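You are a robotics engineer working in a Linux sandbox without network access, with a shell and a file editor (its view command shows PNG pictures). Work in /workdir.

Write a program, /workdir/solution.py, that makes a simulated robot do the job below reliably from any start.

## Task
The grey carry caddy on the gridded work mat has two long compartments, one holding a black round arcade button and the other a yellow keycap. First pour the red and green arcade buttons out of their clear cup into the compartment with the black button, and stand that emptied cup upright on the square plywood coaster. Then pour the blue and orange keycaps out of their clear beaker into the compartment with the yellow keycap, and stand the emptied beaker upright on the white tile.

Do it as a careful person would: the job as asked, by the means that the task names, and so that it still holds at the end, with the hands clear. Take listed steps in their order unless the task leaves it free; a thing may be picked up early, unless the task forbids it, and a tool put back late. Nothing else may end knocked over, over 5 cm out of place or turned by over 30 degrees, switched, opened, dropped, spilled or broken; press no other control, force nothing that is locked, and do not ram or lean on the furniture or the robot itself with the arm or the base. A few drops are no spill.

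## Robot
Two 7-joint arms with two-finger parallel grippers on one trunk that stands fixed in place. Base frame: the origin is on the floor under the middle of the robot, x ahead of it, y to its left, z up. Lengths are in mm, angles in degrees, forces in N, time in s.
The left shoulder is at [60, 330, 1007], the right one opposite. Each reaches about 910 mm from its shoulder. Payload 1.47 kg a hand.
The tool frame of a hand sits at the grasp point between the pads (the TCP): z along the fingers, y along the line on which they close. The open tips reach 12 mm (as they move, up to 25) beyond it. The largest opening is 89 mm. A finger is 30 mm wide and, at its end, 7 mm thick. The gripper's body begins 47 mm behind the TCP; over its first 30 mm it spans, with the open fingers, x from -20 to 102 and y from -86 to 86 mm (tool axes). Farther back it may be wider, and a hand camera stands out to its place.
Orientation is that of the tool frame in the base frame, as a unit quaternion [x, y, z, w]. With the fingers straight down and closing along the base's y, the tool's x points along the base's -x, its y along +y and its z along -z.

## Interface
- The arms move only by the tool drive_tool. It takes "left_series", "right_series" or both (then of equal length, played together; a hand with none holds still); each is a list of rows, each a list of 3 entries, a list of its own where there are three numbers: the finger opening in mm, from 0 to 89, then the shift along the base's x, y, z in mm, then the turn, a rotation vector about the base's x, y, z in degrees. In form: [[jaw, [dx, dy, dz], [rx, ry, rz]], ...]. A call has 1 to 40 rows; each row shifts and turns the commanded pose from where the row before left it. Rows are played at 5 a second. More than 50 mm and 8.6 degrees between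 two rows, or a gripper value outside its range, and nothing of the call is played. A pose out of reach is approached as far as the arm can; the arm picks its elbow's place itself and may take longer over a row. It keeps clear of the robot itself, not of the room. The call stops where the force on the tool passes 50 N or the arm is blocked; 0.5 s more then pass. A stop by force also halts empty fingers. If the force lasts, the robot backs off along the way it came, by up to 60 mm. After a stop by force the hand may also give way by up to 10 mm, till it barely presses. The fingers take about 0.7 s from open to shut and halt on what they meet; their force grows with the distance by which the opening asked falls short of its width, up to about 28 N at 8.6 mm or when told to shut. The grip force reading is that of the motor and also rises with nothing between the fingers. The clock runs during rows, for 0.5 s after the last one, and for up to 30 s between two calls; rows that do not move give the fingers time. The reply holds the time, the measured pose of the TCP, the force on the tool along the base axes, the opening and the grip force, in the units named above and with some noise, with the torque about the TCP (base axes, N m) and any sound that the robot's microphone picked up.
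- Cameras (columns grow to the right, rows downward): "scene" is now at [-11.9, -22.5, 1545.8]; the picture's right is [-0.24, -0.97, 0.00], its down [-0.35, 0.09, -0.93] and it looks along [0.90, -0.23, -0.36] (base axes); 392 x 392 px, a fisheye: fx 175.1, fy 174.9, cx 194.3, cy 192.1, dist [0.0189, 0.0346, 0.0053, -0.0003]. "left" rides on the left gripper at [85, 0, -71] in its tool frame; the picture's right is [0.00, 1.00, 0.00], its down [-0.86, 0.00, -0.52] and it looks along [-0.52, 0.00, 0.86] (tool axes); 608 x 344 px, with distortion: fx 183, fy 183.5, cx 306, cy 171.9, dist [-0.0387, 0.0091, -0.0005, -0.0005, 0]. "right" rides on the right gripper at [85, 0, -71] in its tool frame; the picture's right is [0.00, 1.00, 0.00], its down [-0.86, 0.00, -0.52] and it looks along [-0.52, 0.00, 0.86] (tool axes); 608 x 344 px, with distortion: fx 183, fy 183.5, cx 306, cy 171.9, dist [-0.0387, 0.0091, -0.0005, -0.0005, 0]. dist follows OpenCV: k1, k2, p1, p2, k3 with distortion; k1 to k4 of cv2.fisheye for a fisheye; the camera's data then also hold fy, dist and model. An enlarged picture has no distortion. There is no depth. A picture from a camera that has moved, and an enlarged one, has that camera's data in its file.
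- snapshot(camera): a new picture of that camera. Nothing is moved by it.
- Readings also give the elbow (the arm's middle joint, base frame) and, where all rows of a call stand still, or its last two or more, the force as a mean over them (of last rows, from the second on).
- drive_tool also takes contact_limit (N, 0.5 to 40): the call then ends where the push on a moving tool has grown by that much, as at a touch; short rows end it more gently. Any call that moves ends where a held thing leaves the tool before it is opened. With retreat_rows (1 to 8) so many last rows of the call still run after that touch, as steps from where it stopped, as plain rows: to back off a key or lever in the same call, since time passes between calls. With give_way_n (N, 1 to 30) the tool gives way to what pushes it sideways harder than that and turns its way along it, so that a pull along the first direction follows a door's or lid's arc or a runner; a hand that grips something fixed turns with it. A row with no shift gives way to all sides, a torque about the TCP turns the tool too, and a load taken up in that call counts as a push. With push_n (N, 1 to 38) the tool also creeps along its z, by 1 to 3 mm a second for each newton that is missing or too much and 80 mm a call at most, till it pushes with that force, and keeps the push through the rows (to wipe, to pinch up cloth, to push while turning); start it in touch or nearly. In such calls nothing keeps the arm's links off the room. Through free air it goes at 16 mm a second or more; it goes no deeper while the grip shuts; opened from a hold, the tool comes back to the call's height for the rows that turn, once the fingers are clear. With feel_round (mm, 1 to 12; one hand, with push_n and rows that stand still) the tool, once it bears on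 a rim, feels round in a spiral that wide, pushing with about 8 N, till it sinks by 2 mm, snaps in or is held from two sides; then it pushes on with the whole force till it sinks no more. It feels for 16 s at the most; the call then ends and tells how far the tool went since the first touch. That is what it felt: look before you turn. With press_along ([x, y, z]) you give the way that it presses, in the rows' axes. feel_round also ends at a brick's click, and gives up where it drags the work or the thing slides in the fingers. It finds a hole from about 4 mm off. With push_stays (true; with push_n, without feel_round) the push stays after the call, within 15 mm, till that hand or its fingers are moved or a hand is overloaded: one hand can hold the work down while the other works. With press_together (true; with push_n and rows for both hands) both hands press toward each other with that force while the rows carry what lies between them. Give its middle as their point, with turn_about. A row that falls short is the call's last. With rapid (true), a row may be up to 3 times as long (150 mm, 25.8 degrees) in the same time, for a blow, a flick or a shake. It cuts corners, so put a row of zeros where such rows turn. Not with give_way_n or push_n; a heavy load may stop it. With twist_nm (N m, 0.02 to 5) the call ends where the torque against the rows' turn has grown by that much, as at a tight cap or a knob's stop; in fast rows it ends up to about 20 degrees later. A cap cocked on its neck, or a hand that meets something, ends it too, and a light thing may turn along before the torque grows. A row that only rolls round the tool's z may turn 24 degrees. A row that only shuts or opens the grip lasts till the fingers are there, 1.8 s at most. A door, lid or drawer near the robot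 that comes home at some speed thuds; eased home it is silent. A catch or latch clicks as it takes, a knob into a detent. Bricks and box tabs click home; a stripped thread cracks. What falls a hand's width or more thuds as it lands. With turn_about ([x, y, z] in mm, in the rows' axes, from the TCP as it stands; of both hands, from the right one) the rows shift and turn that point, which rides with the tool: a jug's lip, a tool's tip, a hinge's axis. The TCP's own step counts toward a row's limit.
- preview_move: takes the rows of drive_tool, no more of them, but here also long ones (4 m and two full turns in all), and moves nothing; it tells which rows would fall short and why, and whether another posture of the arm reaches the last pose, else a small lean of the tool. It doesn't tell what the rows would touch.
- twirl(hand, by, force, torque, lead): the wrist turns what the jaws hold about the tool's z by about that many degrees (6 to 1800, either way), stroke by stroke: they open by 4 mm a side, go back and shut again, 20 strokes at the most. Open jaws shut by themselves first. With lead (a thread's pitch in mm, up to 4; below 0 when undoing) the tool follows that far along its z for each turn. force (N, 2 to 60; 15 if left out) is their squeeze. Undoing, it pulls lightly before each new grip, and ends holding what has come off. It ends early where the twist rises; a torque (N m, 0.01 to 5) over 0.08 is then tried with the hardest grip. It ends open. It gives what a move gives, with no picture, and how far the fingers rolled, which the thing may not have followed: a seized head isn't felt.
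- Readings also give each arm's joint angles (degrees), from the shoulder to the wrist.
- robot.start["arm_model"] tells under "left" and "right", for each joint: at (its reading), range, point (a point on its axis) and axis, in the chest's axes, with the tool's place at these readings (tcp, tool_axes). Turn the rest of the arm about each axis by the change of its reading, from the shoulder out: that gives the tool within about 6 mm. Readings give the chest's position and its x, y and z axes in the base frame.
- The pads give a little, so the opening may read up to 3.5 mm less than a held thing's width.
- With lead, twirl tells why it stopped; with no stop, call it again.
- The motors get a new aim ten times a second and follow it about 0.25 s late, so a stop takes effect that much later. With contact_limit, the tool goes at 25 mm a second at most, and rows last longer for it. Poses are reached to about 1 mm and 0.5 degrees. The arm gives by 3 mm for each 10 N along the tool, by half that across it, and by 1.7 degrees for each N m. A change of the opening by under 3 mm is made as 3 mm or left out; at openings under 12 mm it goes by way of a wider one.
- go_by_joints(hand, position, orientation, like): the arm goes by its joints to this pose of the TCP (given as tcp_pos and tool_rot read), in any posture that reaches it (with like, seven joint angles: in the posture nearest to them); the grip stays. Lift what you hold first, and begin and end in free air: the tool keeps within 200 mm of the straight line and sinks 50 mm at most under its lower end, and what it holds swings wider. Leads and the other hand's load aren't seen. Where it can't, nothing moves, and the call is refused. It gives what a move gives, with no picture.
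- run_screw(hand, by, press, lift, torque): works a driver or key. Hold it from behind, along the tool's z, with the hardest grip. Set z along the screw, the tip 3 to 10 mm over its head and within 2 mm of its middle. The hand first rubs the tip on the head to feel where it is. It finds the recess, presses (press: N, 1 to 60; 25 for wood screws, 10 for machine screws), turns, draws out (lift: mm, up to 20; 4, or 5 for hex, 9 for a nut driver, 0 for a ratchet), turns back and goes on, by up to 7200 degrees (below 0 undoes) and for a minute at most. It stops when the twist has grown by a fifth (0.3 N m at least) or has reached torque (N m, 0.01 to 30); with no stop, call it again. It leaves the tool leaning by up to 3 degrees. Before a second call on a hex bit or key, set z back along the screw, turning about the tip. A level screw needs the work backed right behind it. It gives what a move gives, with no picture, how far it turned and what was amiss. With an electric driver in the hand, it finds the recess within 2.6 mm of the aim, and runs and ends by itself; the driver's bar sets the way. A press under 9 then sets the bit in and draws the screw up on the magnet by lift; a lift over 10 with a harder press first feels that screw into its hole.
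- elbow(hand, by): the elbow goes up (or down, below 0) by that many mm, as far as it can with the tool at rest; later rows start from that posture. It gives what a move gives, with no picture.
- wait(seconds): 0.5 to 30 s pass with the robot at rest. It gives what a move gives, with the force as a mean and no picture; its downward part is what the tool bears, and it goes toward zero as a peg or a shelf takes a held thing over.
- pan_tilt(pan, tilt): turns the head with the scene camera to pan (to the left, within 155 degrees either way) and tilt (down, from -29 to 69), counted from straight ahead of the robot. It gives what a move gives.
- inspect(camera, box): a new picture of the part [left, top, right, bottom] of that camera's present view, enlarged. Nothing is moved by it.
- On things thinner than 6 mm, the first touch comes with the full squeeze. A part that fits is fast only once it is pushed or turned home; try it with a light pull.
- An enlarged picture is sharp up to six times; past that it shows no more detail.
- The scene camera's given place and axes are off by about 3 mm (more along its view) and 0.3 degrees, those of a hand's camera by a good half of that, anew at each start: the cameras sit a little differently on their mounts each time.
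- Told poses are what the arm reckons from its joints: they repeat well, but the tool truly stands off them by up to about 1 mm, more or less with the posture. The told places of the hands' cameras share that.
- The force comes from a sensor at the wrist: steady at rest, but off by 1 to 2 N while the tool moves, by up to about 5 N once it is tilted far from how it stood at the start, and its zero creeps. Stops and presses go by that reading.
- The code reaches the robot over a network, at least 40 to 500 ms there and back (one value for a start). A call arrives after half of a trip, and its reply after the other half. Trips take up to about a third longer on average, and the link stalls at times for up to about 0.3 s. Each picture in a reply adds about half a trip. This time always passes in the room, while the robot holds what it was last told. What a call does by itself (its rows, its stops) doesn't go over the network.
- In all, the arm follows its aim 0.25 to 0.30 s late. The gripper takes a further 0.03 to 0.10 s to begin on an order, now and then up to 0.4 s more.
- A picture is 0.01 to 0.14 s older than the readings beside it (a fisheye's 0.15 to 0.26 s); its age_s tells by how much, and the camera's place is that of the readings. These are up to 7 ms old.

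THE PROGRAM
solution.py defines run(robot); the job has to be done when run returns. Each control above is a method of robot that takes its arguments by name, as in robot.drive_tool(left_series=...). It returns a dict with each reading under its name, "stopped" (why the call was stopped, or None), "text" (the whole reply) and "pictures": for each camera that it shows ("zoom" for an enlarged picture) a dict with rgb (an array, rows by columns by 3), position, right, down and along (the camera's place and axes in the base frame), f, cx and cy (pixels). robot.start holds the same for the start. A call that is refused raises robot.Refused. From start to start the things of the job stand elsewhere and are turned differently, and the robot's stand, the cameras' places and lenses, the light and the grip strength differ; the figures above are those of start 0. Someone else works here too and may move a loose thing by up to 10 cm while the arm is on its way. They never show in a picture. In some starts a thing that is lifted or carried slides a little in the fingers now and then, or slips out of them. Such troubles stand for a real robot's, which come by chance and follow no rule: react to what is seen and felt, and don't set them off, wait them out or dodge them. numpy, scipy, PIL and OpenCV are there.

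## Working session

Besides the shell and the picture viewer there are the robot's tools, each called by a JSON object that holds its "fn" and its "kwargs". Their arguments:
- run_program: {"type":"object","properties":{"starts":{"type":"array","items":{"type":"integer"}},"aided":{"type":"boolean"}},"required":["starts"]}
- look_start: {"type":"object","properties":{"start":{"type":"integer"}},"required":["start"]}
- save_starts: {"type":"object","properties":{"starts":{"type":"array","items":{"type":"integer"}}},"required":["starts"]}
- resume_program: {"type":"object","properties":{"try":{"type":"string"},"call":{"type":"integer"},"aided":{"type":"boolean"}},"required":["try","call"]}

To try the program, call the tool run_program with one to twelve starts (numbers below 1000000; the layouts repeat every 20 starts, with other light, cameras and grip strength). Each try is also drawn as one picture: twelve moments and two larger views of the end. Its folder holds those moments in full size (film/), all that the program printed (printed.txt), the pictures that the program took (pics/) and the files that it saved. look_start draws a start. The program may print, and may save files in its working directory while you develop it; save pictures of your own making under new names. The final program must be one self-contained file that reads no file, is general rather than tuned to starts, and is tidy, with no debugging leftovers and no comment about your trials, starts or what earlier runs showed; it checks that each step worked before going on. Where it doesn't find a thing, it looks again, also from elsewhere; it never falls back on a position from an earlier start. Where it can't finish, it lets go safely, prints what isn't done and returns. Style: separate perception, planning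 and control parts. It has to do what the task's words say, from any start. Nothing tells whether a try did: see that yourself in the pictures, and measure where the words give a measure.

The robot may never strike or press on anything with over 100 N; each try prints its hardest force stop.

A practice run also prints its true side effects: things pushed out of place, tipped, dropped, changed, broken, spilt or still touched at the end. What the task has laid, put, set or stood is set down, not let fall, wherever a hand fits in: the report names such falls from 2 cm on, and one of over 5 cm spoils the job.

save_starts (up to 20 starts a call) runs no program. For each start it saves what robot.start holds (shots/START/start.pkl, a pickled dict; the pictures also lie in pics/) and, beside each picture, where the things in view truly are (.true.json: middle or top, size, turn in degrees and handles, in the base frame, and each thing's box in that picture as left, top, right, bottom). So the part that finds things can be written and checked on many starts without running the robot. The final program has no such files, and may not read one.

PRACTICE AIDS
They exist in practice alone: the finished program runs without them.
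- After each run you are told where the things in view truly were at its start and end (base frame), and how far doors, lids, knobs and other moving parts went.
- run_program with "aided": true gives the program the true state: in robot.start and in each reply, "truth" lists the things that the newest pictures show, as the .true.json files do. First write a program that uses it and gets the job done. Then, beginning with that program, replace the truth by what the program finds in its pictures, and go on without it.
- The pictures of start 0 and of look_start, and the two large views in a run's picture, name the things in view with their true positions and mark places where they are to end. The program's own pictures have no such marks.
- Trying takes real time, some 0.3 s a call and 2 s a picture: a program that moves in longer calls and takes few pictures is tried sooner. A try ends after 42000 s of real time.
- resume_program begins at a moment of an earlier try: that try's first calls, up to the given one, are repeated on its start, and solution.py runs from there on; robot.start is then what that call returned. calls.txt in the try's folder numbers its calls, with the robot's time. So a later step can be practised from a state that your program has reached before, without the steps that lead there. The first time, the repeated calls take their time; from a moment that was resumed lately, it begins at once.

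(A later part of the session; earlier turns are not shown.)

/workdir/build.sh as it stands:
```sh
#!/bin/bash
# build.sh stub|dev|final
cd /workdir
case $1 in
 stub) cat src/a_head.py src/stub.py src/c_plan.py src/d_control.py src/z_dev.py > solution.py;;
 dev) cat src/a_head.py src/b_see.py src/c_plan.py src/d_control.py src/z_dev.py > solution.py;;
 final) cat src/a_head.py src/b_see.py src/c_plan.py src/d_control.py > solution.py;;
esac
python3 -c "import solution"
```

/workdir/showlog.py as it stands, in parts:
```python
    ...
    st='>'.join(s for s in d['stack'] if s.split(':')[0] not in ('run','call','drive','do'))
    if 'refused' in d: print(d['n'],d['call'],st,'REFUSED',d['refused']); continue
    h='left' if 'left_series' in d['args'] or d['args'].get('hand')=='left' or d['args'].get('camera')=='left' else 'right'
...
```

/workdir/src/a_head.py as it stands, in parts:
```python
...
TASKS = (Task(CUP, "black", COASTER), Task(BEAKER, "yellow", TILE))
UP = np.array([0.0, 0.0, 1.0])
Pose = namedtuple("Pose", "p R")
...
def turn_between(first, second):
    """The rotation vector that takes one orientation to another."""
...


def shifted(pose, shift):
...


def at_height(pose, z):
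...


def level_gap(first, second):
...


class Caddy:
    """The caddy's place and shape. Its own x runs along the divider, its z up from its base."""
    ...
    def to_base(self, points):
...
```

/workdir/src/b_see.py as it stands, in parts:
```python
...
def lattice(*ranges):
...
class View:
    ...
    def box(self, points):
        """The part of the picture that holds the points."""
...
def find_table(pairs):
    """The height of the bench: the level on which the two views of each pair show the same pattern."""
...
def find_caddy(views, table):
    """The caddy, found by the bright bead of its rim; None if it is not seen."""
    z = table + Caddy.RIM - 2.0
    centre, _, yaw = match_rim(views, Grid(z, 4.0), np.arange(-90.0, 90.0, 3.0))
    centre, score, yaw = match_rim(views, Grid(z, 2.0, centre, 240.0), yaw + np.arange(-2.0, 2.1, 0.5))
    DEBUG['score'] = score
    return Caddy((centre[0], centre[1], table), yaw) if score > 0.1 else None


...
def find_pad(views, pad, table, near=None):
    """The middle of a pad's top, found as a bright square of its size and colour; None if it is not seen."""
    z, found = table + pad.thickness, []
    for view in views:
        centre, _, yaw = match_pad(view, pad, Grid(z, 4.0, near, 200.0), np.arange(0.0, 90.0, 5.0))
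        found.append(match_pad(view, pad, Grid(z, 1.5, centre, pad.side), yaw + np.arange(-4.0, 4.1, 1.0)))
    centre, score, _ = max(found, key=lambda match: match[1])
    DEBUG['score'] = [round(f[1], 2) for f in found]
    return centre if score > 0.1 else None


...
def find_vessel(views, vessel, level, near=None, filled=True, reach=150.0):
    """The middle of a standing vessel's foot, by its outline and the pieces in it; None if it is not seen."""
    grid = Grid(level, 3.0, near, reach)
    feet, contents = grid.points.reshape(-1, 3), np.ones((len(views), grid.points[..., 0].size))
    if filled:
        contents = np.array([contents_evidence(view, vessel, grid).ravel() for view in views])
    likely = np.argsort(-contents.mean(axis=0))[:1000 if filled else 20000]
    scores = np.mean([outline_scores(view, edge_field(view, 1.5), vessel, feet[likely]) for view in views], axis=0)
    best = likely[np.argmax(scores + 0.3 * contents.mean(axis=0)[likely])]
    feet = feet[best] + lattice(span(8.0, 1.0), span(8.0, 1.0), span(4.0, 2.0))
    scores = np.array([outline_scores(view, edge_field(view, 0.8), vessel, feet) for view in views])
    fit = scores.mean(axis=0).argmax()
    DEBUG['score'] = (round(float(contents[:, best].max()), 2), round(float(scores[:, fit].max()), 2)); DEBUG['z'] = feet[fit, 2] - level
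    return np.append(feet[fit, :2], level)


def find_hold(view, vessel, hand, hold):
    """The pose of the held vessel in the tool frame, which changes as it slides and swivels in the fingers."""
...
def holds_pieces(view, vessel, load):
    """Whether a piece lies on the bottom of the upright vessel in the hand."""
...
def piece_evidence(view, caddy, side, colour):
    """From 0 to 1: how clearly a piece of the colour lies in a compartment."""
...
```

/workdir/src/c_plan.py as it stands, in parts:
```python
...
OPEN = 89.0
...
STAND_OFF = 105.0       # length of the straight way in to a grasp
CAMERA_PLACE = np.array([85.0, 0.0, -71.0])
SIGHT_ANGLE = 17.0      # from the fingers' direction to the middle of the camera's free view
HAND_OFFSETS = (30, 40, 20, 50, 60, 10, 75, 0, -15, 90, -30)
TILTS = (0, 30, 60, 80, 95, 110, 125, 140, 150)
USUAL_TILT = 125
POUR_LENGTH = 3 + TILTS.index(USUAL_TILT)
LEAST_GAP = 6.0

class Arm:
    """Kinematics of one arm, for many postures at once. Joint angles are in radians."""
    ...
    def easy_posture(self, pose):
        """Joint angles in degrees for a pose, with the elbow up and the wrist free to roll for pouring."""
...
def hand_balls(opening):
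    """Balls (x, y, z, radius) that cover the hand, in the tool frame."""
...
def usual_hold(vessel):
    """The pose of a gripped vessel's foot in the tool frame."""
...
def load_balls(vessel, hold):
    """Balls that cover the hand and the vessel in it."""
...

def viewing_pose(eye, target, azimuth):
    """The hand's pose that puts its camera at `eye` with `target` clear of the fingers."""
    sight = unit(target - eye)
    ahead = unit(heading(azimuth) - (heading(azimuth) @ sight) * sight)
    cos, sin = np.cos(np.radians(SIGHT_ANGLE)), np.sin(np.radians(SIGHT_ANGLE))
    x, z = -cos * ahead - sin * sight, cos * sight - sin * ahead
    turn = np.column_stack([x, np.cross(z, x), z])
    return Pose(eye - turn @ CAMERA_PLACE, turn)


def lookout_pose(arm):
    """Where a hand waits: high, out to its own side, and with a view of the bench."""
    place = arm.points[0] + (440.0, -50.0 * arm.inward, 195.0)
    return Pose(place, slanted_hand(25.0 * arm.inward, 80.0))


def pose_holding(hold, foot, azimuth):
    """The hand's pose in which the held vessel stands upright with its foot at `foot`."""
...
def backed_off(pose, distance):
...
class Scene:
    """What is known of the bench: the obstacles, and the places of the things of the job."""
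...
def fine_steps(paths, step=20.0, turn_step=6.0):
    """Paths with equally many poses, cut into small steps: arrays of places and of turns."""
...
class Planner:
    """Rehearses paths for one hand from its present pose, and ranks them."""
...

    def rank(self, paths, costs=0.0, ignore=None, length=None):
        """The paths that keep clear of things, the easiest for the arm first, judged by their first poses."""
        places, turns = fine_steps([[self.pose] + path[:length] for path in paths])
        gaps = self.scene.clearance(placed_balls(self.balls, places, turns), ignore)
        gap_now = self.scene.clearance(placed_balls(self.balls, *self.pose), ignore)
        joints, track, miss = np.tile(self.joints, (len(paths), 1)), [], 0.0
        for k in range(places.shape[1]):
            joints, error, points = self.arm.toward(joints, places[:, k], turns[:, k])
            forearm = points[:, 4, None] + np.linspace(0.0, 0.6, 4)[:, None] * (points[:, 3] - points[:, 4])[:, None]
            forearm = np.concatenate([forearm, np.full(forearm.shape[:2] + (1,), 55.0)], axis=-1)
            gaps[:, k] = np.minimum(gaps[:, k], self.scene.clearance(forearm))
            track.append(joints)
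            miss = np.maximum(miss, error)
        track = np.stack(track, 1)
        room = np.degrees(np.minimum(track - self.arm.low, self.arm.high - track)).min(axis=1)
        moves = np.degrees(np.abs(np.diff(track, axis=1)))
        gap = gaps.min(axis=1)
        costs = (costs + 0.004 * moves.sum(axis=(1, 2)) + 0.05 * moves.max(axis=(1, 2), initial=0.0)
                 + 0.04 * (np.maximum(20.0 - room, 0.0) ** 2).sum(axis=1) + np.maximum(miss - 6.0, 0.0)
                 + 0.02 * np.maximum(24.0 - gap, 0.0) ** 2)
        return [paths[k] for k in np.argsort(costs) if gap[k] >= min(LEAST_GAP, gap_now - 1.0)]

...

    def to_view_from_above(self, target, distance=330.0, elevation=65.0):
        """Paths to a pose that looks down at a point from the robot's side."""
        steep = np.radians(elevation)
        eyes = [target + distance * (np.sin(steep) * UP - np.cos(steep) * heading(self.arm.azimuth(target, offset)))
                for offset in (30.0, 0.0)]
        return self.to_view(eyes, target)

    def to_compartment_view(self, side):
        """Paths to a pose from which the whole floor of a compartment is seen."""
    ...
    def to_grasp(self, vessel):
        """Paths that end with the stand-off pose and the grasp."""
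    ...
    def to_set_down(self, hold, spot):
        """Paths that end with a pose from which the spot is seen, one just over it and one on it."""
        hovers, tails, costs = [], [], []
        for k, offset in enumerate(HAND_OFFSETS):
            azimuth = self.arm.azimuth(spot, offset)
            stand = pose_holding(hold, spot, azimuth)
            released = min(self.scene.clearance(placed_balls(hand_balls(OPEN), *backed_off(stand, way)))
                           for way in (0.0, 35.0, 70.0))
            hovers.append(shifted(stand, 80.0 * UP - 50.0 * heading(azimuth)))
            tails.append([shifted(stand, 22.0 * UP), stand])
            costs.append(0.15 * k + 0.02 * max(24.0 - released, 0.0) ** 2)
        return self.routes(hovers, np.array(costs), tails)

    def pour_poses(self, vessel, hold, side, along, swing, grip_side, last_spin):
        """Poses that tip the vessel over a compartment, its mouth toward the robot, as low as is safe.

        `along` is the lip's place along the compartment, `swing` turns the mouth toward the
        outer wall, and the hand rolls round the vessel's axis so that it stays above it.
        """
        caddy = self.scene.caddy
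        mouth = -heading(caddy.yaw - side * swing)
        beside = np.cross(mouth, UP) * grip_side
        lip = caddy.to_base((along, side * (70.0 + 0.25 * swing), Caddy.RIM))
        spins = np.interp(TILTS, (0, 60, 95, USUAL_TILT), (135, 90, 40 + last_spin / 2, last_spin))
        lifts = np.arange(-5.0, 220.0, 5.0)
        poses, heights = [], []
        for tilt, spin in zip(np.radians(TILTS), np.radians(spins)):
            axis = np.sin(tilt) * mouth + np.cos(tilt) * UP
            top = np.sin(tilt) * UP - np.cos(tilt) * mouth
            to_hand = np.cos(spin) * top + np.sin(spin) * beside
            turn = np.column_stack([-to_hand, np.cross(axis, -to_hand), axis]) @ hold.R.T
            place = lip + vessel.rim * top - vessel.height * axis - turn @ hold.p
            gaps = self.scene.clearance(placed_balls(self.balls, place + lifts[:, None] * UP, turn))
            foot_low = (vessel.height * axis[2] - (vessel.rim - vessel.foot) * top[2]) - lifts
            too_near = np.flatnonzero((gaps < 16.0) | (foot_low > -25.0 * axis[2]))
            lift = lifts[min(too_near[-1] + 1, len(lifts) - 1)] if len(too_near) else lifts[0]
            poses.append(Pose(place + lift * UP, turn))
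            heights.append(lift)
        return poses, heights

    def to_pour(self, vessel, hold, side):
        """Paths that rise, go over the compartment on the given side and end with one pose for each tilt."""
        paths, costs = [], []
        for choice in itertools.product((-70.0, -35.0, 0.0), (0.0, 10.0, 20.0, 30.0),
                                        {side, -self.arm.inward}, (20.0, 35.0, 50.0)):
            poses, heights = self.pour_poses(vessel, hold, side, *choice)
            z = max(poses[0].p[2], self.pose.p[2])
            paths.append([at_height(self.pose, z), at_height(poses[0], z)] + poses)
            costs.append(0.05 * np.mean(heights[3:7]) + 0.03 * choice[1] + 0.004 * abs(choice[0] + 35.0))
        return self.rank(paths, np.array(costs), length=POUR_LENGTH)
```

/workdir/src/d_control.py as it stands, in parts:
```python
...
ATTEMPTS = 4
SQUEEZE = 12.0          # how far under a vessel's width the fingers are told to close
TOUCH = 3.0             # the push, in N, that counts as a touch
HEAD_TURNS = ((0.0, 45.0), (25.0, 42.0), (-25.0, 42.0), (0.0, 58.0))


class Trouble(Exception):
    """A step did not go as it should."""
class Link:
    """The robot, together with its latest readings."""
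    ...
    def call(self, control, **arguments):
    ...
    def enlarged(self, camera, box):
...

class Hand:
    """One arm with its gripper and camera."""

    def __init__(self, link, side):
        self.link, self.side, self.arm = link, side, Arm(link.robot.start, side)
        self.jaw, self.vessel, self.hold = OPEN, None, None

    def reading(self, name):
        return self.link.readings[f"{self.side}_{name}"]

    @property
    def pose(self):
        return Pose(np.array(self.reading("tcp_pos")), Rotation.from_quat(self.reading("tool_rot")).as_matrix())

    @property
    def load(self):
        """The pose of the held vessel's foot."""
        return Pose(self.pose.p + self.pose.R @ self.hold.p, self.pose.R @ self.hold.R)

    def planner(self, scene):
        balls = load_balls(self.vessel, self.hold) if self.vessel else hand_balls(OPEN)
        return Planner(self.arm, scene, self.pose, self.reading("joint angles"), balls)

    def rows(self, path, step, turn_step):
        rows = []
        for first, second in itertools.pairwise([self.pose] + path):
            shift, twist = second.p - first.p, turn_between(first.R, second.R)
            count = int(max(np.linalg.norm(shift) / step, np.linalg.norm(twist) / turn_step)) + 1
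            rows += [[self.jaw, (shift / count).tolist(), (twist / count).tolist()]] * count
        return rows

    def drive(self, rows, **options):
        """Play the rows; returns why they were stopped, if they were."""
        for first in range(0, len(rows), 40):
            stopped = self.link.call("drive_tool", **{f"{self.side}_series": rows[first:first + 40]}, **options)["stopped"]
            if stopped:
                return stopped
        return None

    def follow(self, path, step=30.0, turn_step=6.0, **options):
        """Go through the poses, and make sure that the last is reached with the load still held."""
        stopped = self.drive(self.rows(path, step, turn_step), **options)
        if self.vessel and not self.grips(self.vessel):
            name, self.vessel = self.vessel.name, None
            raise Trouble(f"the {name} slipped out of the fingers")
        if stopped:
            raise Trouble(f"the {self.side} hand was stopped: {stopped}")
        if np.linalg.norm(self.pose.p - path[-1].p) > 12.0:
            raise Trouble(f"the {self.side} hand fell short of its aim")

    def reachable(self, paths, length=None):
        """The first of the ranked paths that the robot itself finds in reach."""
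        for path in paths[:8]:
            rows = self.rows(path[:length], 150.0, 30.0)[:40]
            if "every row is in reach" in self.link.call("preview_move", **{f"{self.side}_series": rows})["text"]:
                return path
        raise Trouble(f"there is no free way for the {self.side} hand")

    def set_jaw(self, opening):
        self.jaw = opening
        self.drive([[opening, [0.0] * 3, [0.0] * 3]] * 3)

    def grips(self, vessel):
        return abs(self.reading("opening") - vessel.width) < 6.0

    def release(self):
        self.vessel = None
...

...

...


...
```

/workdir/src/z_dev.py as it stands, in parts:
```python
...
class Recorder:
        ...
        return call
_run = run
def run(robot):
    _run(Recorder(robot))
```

```bash
cd /workdir; python3 - <<'E'
s=open('src/b_see.py').read()
s=s.replace("""    return Caddy((centre[0], centre[1], table), yaw) if score > 0.1 else None""","""    return Caddy((centre[0], centre[1], table), yaw) if score > 0.15 else None""")
s=s.replace("    return centre if score > 0.1 else None","    return centre if score > 0.4 else None")
s=s.replace("""    return np.append(feet[fit, :2], level)
""","""    evidence, outline = contents[:, best].max(), scores[:, fit].max()
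    seen = (filled and evidence > 0.7 and outline > 0.12) or (evidence > 0.3 and outline > 0.33)
    return np.append(feet[fit, :2], level) if seen else None
""")
s+='''

def find_black_side(views, caddy):
    """The side (1 or -1) with the black button, the yellow keycap being on the other; None if unclear."""
    def evidence(side, colour):
        return max(piece_evidence(view, caddy, side, colour) for view in views)

    lead = sum(side * (evidence(side, "black") - evidence(side, "yellow")) for side in (1, -1))
    DEBUG['score'] = round(lead, 2)
    return int(np.sign(lead)) if abs(lead) > 0.6 else None
'''
open('src/b_see.py','w').write(s)

s=open('src/c_plan.py').read()
s=s.replace('''TILTS = (0, 30, 60, 80, 95, 110, 125, 140, 150)
USUAL_TILT = 125
POUR_LENGTH = 3 + TILTS.index(USUAL_TILT)
''','''TILTS = (0, 30, 60, 80, 95, 110, 125, 140)
''')
s=s.replace('''    def rank(self, paths, costs=0.0, ignore=None, length=None):
        """The paths that keep clear of things, the easiest for the arm first, judged by their first poses."""
        places, turns = fine_steps([[self.pose] + path[:length] for path in paths])''','''    def rank(self, paths, costs=0.0, ignore=None):
        """The paths that keep clear of things, the easiest for the arm first."""
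        places, turns = fine_steps([[self.pose] + path for path in paths])''')
s=s.replace("def pour_poses(self, vessel, hold, side, along, swing, grip_side, last_spin):","def pour_poses(self, vessel, hold, side, tilts, along, swing, grip_side, last_spin):")
s=s.replace("np.interp(TILTS, (0, 60, 95, USUAL_TILT),","np.interp(tilts, (0, 60, 95, 125),").replace("zip(np.radians(TILTS), np.radians(spins))","zip(np.radians(tilts), np.radians(spins))")
s=s.replace("def to_pour(self, vessel, hold, side):","def to_pour(self, vessel, hold, side, last_tilt):")
s=s.replace("""        paths, costs = [], []
        for choice in itertools.product((-70.0""","""        paths, costs, tilts = [], [], [tilt for tilt in TILTS if tilt <= last_tilt]
        for choice in itertools.product((-70.0""")
s=s.replace("self.pour_poses(vessel, hold, side, *choice)","self.pour_poses(vessel, hold, side, tilts, *choice)").replace("np.mean(heights[3:7])","np.mean(heights[3:])").replace(", length=POUR_LENGTH)",")")
s=s.replace('''def lookout_pose(arm):
    """Where a hand waits: high, out to its own side, and with a view of the bench."""
    place = arm.points[0] + (440.0, -50.0 * arm.inward, 195.0)
''','''def lookout_pose(arm, ahead=0.0, inward=0.0):
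    """Where a hand waits (high, out to its own side, with a view of the bench), or a place near that."""
    place = arm.points[0] + (440.0 + ahead, (inward - 50.0) * arm.inward, 195.0)
''')
open('src/c_plan.py','w').write(s)

s=open('src/d_control.py').read()
a=s.index('class Hand:')
s=s[:a].replace('''HEAD_TURNS = ((0.0, 45.0), (25.0, 42.0), (-25.0, 42.0), (0.0, 58.0))
''','''LAST_GAP = 22.0         # height from which a vessel is lowered till it touches
HEAD_BOX = [96, 96, 296, 296]
Vantage = namedtuple("Vantage", "pan tilt ahead inward")
VANTAGES = (Vantage(0.0, 45.0, 0.0, 0.0), Vantage(20.0, 40.0, 0.0, 180.0),
            Vantage(-20.0, 40.0, 120.0, -60.0), Vantage(0.0, 58.0, -60.0, -150.0))
''')+'''class Hand:
    """One arm with its gripper and camera."""

    def __init__(self, link, side):
        self.link, self.side, self.arm = link, side, Arm(link.robot.start, side)
        self.jaw, self.vessel, self.hold = OPEN, None, None

    def reading(self, name):
        return self.link.readings[f"{self.side}_{name}"]

    @property
    def pose(self):
        return Pose(np.array(self.reading("tcp_pos")), Rotation.from_quat(self.reading("tool_rot")).as_matrix())

    @property
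    def load(self):
        """The pose of the held vessel's foot."""
        return Pose(self.pose.p + self.pose.R @ self.hold.p, self.pose.R @ self.hold.R)

    @property
    def parked(self):
        return np.linalg.norm(self.pose.p - lookout_pose(self.arm).p) < 20.0

    def planner(self, scene):
        balls = load_balls(self.vessel, self.hold) if self.vessel else hand_balls(OPEN)
        return Planner(self.arm, scene, self.pose, self.reading("joint angles"), balls)

    def rows(self, path, step, turn_step):
        rows = []
        for first, second in itertools.pairwise([self.pose] + path):
            shift, twist = second.p - first.p, turn_between(first.R, second.R)
            count = int(max(np.linalg.norm(shift) / step, np.linalg.norm(twist) / turn_step)) + 1
            rows += [[self.jaw, (shift / count).tolist(), (twist / count).tolist()]] * count
        return rows

    def move(self, path, step=30.0, turn_step=6.0, **options):
        """Drive through the poses with the load kept in hand; returns why it stopped early, if it did."""
        rows, stopped = self.rows(path, step, turn_step), None
        while rows and not stopped:
            stopped = self.link.call("drive_tool", **{f"{self.side}_series": rows[:40]}, **options)["stopped"]
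            rows = rows[40:]
            if self.vessel and not self.grips(self.vessel):
                name, self.vessel = self.vessel.name, None
                raise Trouble(f"the {name} is no longer between the fingers")
        return stopped

    def follow(self, path, **options):
        """Drive through the poses, and make sure that the last is reached."""
        stopped = self.move(path, **options)
        if stopped:
            raise Trouble(f"the {self.side} hand was stopped ({stopped})")
        if np.linalg.norm(self.pose.p - path[-1].p) > 12.0:
            raise Trouble(f"the {self.side} hand fell short of its aim")

    def reachable(self, paths):
        """The first of the ranked paths that the robot itself finds in reach."""
        for path in paths[:8]:
            rows = self.rows(path, 250.0, 60.0)
            if "every row is in reach" in self.link.call("preview_move", **{f"{self.side}_series": rows})["text"]:
                return path
        raise Trouble(f"there is no free way for the {self.side} hand")

    def go_by_joints(self, pose):
        self.link.call("go_by_joints", hand=self.side, position=pose.p.tolist(),
                       orientation=Rotation.from_matrix(pose.R).as_quat().tolist(),
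                       like=self.arm.easy_posture(pose).tolist())

    def set_jaw(self, opening):
        self.jaw = opening
        self.link.call("drive_tool", **{f"{self.side}_series": [[opening, [0.0] * 3, [0.0] * 3]] * 3})

    def grips(self, vessel):
        return -12.0 < self.reading("opening") - vessel.width < 5.0 and self.reading("opening") > self.jaw + 3.0

    def grip(self, vessel):
        self.set_jaw(vessel.width - SQUEEZE)
        if not self.grips(vessel):
            raise Trouble(f"the fingers did not close on the {vessel.name}")
        self.vessel, self.hold = vessel, usual_hold(vessel)

    def let_go(self):
        """Open the fingers and draw them back the way they point."""
        self.vessel = None
        self.set_jaw(OPEN)
        if self.reading("opening") < OPEN - 4.0:
            self.set_jaw(OPEN)
        self.move([backed_off(self.pose, STAND_OFF)], step=15.0)

    def view(self):
        return self.link.view(self.side)

    def view_with_load(self):
        """A picture, from which the vessel's seat in the fingers is measured anew."""
        view = self.view()
        self.hold = find_hold(view, self.vessel, self.pose, self.hold)
        return view


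class Job:
    """The steps of the job, each with its check."""

    def __init__(self, robot):
        self.link, self.scene = Link(robot), Scene()
        self.hands = [Hand(self.link, side) for side in ("left", "right")]
        self.poured, self.stood, self.origins = set(), set(), {}

    # ---- looking round

    def overview(self, vantage):
        """Pictures of the bench from the head and from each parked hand."""
        self.link.call("pan_tilt", pan=vantage.pan, tilt=vantage.tilt)
        views = [self.link.enlarged("scene", HEAD_BOX)]
        for hand in (hand for hand in self.hands if hand.parked):
            if vantage.ahead or vantage.inward:
                hand.move([lookout_pose(hand.arm, vantage.ahead, vantage.inward)])
            views.append(hand.view())
            if not hand.parked:
                hand.move([lookout_pose(hand.arm)])
        return views

    def search(self, name, finder, first=()):
        """What the finder finds, in the first sets of views or else from one vantage after another."""
        for views in itertools.chain(first, map(self.overview, VANTAGES)):
            found = finder(views)
            if found is not None:
                return found
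        raise Trouble(f"the {name} was not found")

    def locate_caddy(self, first=()):
        self.scene.caddy = self.search("caddy", lambda views: find_caddy(views, self.scene.table), first)

    def locate_pad(self, pad, first=()):
        self.scene.pads[pad] = self.search(pad.name, lambda views: find_pad(views, pad, self.scene.table), first)

    def locate_vessel(self, task, near=None, first=()):
        def finder(views):
            if task in self.poured:
                return find_vessel(views, task.vessel, near[2], near, filled=False)
            return find_vessel(views, task.vessel, self.scene.table)

        self.scene.vessels[task.vessel] = self.search(f"upright {task.vessel.name}", finder, first)

    def locate_compartments(self, views):
        """Tell the compartments apart, by the head's view or else by looking into each with a hand."""
        caddy = self.scene.caddy
        black = find_black_side(views, caddy)
        if black is None:
            black = find_black_side([self.look_into(side) for side in (1, -1)], caddy)
        if black is None:
            raise Trouble("the black button and the yellow keycap were not found in the caddy")
        self.scene.compartments = {"black": black, "yellow": -black}

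    def look_into(self, side):
        """An enlarged picture of a compartment's floor."""
        caddy = self.scene.caddy
        hand = self.hand_for(caddy.to_base((0.0, side * Caddy.HALF_WIDTH, 0.0)))
        hand.follow(hand.reachable(hand.planner(self.scene).to_compartment_view(side)))
        corners = caddy.to_base(lattice((-170.0, 170.0), (0.0, side * 120.0), (0.0, 30.0)))
        view = self.link.enlarged(hand.side, hand.view().box(corners))
        self.park(hand)
        return view

    def views_from_above(self, hand, point):
        """Views of a point from close by and above, each taken only when it is asked for."""
        for distance, elevation in ((290.0, 55.0), (330.0, 80.0)):
            hand.follow(hand.reachable(hand.planner(self.scene).to_view_from_above(point, distance, elevation)))
            view = hand.view()
            self.park(hand)
            yield [view]

    def survey(self):
        """Measure the bench's height and find all things of the job."""
        pairs = []
        for hand in self.hands:
            hand.go_by_joints(lookout_pose(hand.arm, inward=180.0))
            inner = hand.view()
            hand.follow([lookout_pose(hand.arm)])
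            pairs.append((inner, hand.view()))
        self.scene.table = find_table(pairs)
        self.link.call("pan_tilt", pan=VANTAGES[0].pan, tilt=VANTAGES[0].tilt)
        views = [self.link.enlarged("scene", HEAD_BOX), *pairs[0], *pairs[1]]
        self.locate_caddy([views])
        for task in TASKS:
            self.locate_vessel(task, first=[views])
            self.locate_pad(task.pad, [views])
        self.locate_compartments(views[:1])

    def hand_for(self, point):
        return self.hands[0 if point[1] > self.scene.caddy.centre[1] else 1]

    def park(self, hand):
        """Take an empty hand up and away, to its lookout."""
        if not hand.parked:
            hand.move([at_height(hand.pose, max(hand.pose.p[2], self.scene.table + 330.0))])
            hand.go_by_joints(lookout_pose(hand.arm))

    # ---- picking up

    def approach(self, hand, task):
        """Bring the open fingers round the vessel, looking on the way; False if it was not where expected."""
        vessel, aim = task.vessel, self.scene.vessels[task.vessel]
        path = hand.reachable(hand.planner(self.scene).to_grasp(vessel))
        hand.follow(path[:-1])
        grasp = path[-1]
        for way, tolerance in ((STAND_OFF, 25.0), (55.0, 9.0), (0.0, 9.0)):
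            touched = way < STAND_OFF and hand.move([backed_off(grasp, way)], step=8.0, contact_limit=TOUCH + 2.0)
            foot = find_vessel([hand.view()], vessel, aim[2], aim, filled=task not in self.poured)
            if touched or foot is None or level_gap(foot, aim) > tolerance:
                hand.follow([backed_off(grasp, STAND_OFF)], step=15.0)
                if foot is None:
                    raise Trouble(f"the {vessel.name} is not where it was")
                self.scene.vessels[vessel] = foot
                return False
            grasp, aim = shifted(grasp, foot - aim), foot
            self.scene.vessels[vessel] = foot
        return True

    def pick_up(self, hand, task):
        if not any(self.approach(hand, task) for _ in range(ATTEMPTS)):
            raise Trouble(f"the {task.vessel.name} could not be reached")
        hand.grip(task.vessel)
        self.origins[task.vessel] = self.scene.vessels.pop(task.vessel)
        hand.follow([shifted(hand.pose, 40.0 * UP)], step=10.0)
        hand.view_with_load()

    # ---- pouring

    def carry(self, hand, leg):
        """Follow a part of a path; False if the caddy or the vessel's seat turn out to have changed."""
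        caddy, hold = self.scene.caddy, hand.hold
        hand.follow(leg)
        hand.view_with_load()
        self.locate_caddy()
        corners = lattice((-Caddy.HALF_LENGTH, Caddy.HALF_LENGTH), (0.0,), (0.0,))
        return max(np.abs(caddy.to_base(corners) - self.scene.caddy.to_base(corners)).max(),
                   np.linalg.norm(hand.hold.p - hold.p)) < 8.0

    def bring_over(self, hand, task, tilt):
        """Carry the vessel over its compartment; returns the poses that tip it, the present one first."""
        side = self.scene.compartments[task.marker]
        for _ in range(ATTEMPTS):
            path = hand.reachable(hand.planner(self.scene).to_pour(task.vessel, hand.hold, side, tilt))
            if self.carry(hand, path[:1]) and self.carry(hand, path[1:3]):
                return path[2:]
        raise Trouble(f"the {task.vessel.name} could not be brought over its compartment")

    def tip(self, hand, poses, shakes):
        """Tip the vessel through the poses, and back the same way from wherever it got."""
        try:
            hand.follow(poses[1:], turn_step=4.0)
            if shakes:
                hand.follow([shifted(poses[-1], -12.0 * hand.load.R[:, 2]), poses[-1]] * shakes)
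            self.link.call("wait", seconds=1.0)
        finally:
            if hand.vessel:
                upright = hand.load.R[2, 2]
                hand.follow([pose for pose in poses[:0:-1] if (pose.R @ hand.hold.R)[2, 2] > upright + 0.05] + poses[:1])

    def pour(self, hand, task):
        for tilt, shakes in ((125, 0), (140, 3), (125, 6)):
            self.tip(hand, self.bring_over(hand, task, tilt), shakes)
            if not holds_pieces(hand.view_with_load(), task.vessel, hand.load):
                self.poured.add(task)
                return
        raise Trouble(f"a piece stays in the {task.vessel.name}")

    def missing_pieces(self, task):
        """The colours of the poured pieces that a look into the compartment does not show."""
        side = self.scene.compartments[task.marker]
        view = self.look_into(side)
        return [colour for colour in task.vessel.contents if piece_evidence(view, self.scene.caddy, side, colour) < 0.05]

    # ---- setting down

    def hover_over(self, hand, pad):
        """Bring the vessel just over the pad's middle, looking on the way; False if it was not where expected."""
        aim = self.scene.pads[pad]
        path = hand.reachable(hand.planner(self.scene).to_set_down(hand.hold, aim))
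        hand.follow(path[:-2])
        for tolerance in (25.0, 9.0):
            spot = find_pad([hand.view_with_load()], pad, self.scene.table, aim)
            if spot is None or level_gap(spot, aim) > tolerance:
                hand.follow(path[-3:-2], step=15.0)
                if spot is None:
                    self.locate_pad(pad)
                else:
                    self.scene.pads[pad] = spot
                return False
            self.scene.pads[pad] = aim = spot
            hand.follow([pose_holding(hand.hold, spot + LAST_GAP * UP, azimuth_of(path[-1]))], step=15.0)
        return True

    def set_down(self, hand, spot):
        """Lower the vessel till it touches, and only then let go."""
        vessel, above = hand.vessel, hand.pose
        touched = hand.move([shifted(above, -(LAST_GAP + 15.0) * UP)], step=2.0, contact_limit=TOUCH)
        if not touched or hand.load.p[2] > spot[2] + 12.0:
            hand.follow([above], step=15.0)
            raise Trouble(f"the {vessel.name} did not touch down where it should")
        self.scene.vessels[vessel] = spot
        hand.let_go()

    def stand(self, hand, task):
        scene, vessel, pad = self.scene, task.vessel, task.pad
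        if not any(self.hover_over(hand, pad) for _ in range(ATTEMPTS)):
            raise Trouble(f"the {pad.name} could not be reached")
        spot = scene.pads[pad]
        self.set_down(hand, spot)
        view = hand.view()
        foot = self.search(f"upright {vessel.name}",
                           lambda views: find_vessel(views, vessel, spot[2], spot, filled=False, reach=30.0),
                           itertools.chain([[view]], self.views_from_above(hand, spot)))
        uncovered = find_pad([view], pad, scene.table, spot)
        if uncovered is not None and level_gap(uncovered, spot) > 12.0:
            scene.pads[pad] = uncovered
        scene.vessels[vessel] = foot
        if level_gap(foot, scene.pads[pad]) > pad.side / 2 - vessel.foot:
            raise Trouble(f"the {vessel.name} stands off the middle of the {pad.name}")
        self.stood.add(task)

    # ---- the whole job

    def recover(self, hand, task):
        """After a trouble: get the hand clear and, if it is empty, find the vessel again."""
        if hand.vessel:
            hand.move([shifted(hand.pose, 30.0 * UP)], step=15.0)
            return
        near = self.scene.vessels.pop(task.vessel, None)
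        if near is None:
            near = np.append(hand.load.p[:2], self.scene.table)
        if not hand.parked:
            hand.let_go()
        self.park(hand)
        self.locate_caddy()
        self.locate_vessel(task, near, self.views_from_above(hand, near) if task in self.poured else ())

    def do(self, task):
        hand = self.hand_for(self.scene.vessels[task.vessel])
        for attempts_left in reversed(range(ATTEMPTS)):
            try:
                if not hand.vessel:
                    self.pick_up(hand, task)
                if task not in self.poured:
                    self.pour(hand, task)
                self.stand(hand, task)
                break
            except Trouble as trouble:
                if not attempts_left:
                    raise
                print(f"Trying again, because {trouble}.")
                self.recover(hand, task)
        self.park(hand)
        for colour in self.missing_pieces(task):
            print(f"Not confirmed: the {colour} piece is not seen in the compartment with the {task.marker} one.")

    def withdraw(self, hand):
        """Put back what the hand still holds, and take the hand away."""
        if hand.vessel:
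            spot = self.origins[hand.vessel]
            hand.follow(hand.reachable(hand.planner(self.scene).to_set_down(hand.hold, spot))[:-1])
            self.set_down(hand, spot)
        elif self.scene.caddy and not hand.parked:
            hand.let_go()
        if self.scene.caddy:
            self.park(hand)

    def report(self):
        for task in TASKS:
            if task not in self.poured:
                print(f"Not done: pouring the {task.vessel.name} into the compartment with the {task.marker} piece.")
            if task not in self.stood:
                print(f"Not done: standing the {task.vessel.name} on the {task.pad.name}.")


def run(robot):
    job = Job(robot)
    try:
        job.survey()
        for task in TASKS:
            job.do(task)
    except Trouble as trouble:
        print(f"Giving up, because {trouble}.")
        for hand in job.hands:
            try:
                job.withdraw(hand)
            except Trouble as further:
                print(f"The {hand.side} hand stays where it is, because {further}.")
    job.report()
'''
s=s.replace("SQUEEZE = 12.0 ","SQUEEZE = 16.0 ")
open('src/d_control.py','w').write(s)
s=open('src/c_plan.py').read()
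s=s.replace('''def viewing_pose(''','''def azimuth_of(pose):
    return np.degrees(np.arctan2(pose.R[1, 2], pose.R[0, 2]))


def viewing_pose(''')
s=s.replace("def to_view_from_above(self, target, distance=330.0, elevation=65.0):","def to_view_from_above(self, target, distance, elevation):")
s=s.replace("shifted(stand, 22.0 * UP)","shifted(stand, LAST_GAP * UP)").replace("CAMERA_PLACE = ","LAST_GAP = 22.0         # height from which a vessel is lowered till it touches\nCAMERA_PLACE = ",1)
open('src/c_plan.py','w').write(s)
s=open('src/d_control.py').read()
s=s.replace("LAST_GAP = 22.0         # height from which a vessel is lowered till it touches\n","")
open('src/d_control.py','w').write(s)
s=open('src/z_dev.py').read()
s=s.replace("_run = run\n","""DEBUG = {}
def _traced(name):
    f = globals()[name]
    def g(*a, **k):
        DEBUG.clear(); r = f(*a, **k)
        v = r.p if isinstance(r, Pose) else np.r_[r.centre, r.yaw] if isinstance(r, Caddy) else r
        what = [getattr(x, 'name', x) for x in a if isinstance(x, (Vessel, Pad, str, int))]
        REC.log.write(json.dumps(dict(n=REC.n, call='see', fn=name, what=what, result=v, debug=DEBUG, stack=[], args={}), default=lambda o: np.asarray(o).tolist()) + '\\n')
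        return r
    globals()[name] = g
for _n in ('find_table', 'find_caddy', 'find_pad', 'find_vessel', 'find_hold', 'holds_pieces', 'find_black_side', 'piece_evidence'): _traced(_n)
_run = run
""").replace("    _run(Recorder(robot))","    global REC\n    REC = Recorder(robot)\n    try: _run(REC)\n    finally: REC.log.close()")
open('src/z_dev.py','w').write(s)
s=open('showlog.py').read()
s=s.replace("    if 'refused' in d","    if d['call']=='see': print('   see',d['fn'],d['what'],np.round(d['result'],1) if isinstance(d['result'],(list,float)) else d['result'],d['debug']); continue\n    if d['call'] in('snapshot','inspect'): continue\n    if 'refused' in d")
open('showlog.py','w').write(s)
E
./build.sh dev; sed -i 's/p.to_pour(v,hold,side),B,9)/p.to_pour(v,hold,side,int(sys.argv[1])),B)/; s/if len(sys.argv)>1: do(.v.,lambda p:p.to_view_from_above(sc.vessels\[v\]+40\*UP)/if len(sys.argv)>2: do("v",lambda p:p.to_view_from_above(sc.vessels[v],290,55)/; s/back=path\[2:8\]/back=path[2:-1]/' /tmp/tp.py; python3 /tmp/tp.py 140 | grep -o 'p: az[-0-9]* room[-0-9]* gap[0-9]*' | awk '{printf "%s ", $3}'
```

```text
room35 room34 room18 room20 room39 room23 room23 room18 room21 room21 room23 room23 room23 room23 room30 room19 room23 room19 room30 room31 room23 room24 room38 room24 room20 room23 room29 room30 room39 room23 room31 room20 room25 room23 room33 room21 room23 room24 room29 room19 
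```

{"fn": "run_program", "kwargs": {"starts": [21,22], "aided": true}}

```text
start 21: the program ran to its end; ended at 169 s after 104 calls; force stops 0; side effects: none; picture: runs/009_start21/film.png
truly, at the start (base frame, mm): empty measuring cup middle [617.0, -330.0, 856.0], turned -90.0 degrees; caddy top [662.0, -109.0, 817.0], turned 0.0 degrees; arcade button middle [617.0, -317.0, 827.0], turned -90.0 degrees; arcade button middle [617.0, -343.0, 827.0], turned -90.0 degrees; plywood coaster middle [582.0, -444.0, 815.0], turned 79.0 degrees; lab beaker middle [630.0, 210.0, 860.0], turned 0.0 degrees; caddy top [662.0, 8.0, 817.0], turned 0.0 degrees; transfer tile middle [521.0, 352.0, 816.0], turned 137.0 degrees
truly, at the end (base frame, mm): empty measuring cup middle [582.0, -443.0, 861.0], turned -103.0 degrees; caddy top [662.0, -108.0, 817.0], turned 0.0 degrees; arcade button middle [527.0, -108.0, 827.0], turned 122.0 degrees; arcade button middle [575.0, -77.0, 827.0], turned -1.0 degrees; plywood coaster middle [582.0, -444.0, 815.0], turned 79.0 degrees; lab beaker middle [523.0, 348.0, 867.0], turned 8.0 degrees; caddy top [662.0, 9.0, 817.0], turned 0.0 degrees; keycap middle [584.0, 10.0, 822.0], turned 56.0 degrees; keycap middle [558.0, 25.0, 826.0], turned 39.0 degrees; transfer tile middle [521.0, 352.0, 816.0], turned 137.0 degrees
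truly, parts that move: wide cabinet first drawer slides from 0 (shut) to 317 (open) mm: 0 at the start, 0 to 0 on the way, 0 at the end; middle cabinet first drawer slides from 0 (shut) to 383 (open) mm: 0 at the start, 0 to 0 on the way, 0 at the end; middle cabinet second drawer slides from 0 (shut) to 383 (open) mm: -0 at the start, -0 to -0 on the way, -0 at the end

start 22: the program ran to its end; ended at 173 s after 98 calls; force stops 0; side effects: none; picture: runs/009_start22/film.png
truly, at the start (base frame, mm): empty measuring cup middle [655.0, -469.0, 856.0], turned -90.0 degrees; caddy top [700.0, -248.0, 817.0], turned 0.0 degrees; arcade button middle [655.0, -456.0, 827.0], turned -90.0 degrees; arcade button middle [655.0, -482.0, 827.0], turned -90.0 degrees; plywood coaster middle [520.0, -633.0, 815.0], turned -49.0 degrees; lab beaker middle [668.0, 71.0, 860.0], turned 0.0 degrees; caddy top [700.0, -131.0, 817.0], turned 0.0 degrees; transfer tile middle [529.0, 51.0, 816.0], turned -98.0 degrees
truly, at the end (base frame, mm): empty measuring cup middle [525.0, -633.0, 861.0], turned -100.0 degrees; caddy top [700.0, -248.0, 817.0], turned 0.0 degrees; arcade button middle [570.0, -238.0, 827.0], turned -23.0 degrees; arcade button middle [718.0, -226.0, 827.0], turned 7.0 degrees; plywood coaster middle [520.0, -633.0, 815.0], turned -49.0 degrees; lab beaker middle [528.0, 51.0, 867.0], turned -8.0 degrees; caddy top [700.0, -131.0, 817.0], turned 0.0 degrees; keycap middle [632.0, -173.0, 826.0], turned -112.0 degrees; keycap middle [592.0, -138.0, 822.0], turned -45.0 degrees; transfer tile middle [529.0, 51.0, 816.0], turned -98.0 degrees; carry caddy middle [700.0, -189.0, 918.0], turned 0.0 degrees
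truly, parts that move: end cabinet first drawer slides from 0 (shut) to 383 (open) mm: 0 at the start, 0 to 0 on the way, 0 at the end; wide cabinet first drawer slides from 0 (shut) to 317 (open) mm: 0 at the start, 0 to 0 on the way, 0 at the end; middle cabinet first drawer slides from 0 (shut) to 383 (open) mm: 0 at the start, 0 to 0 on the way, 0 at the end
```

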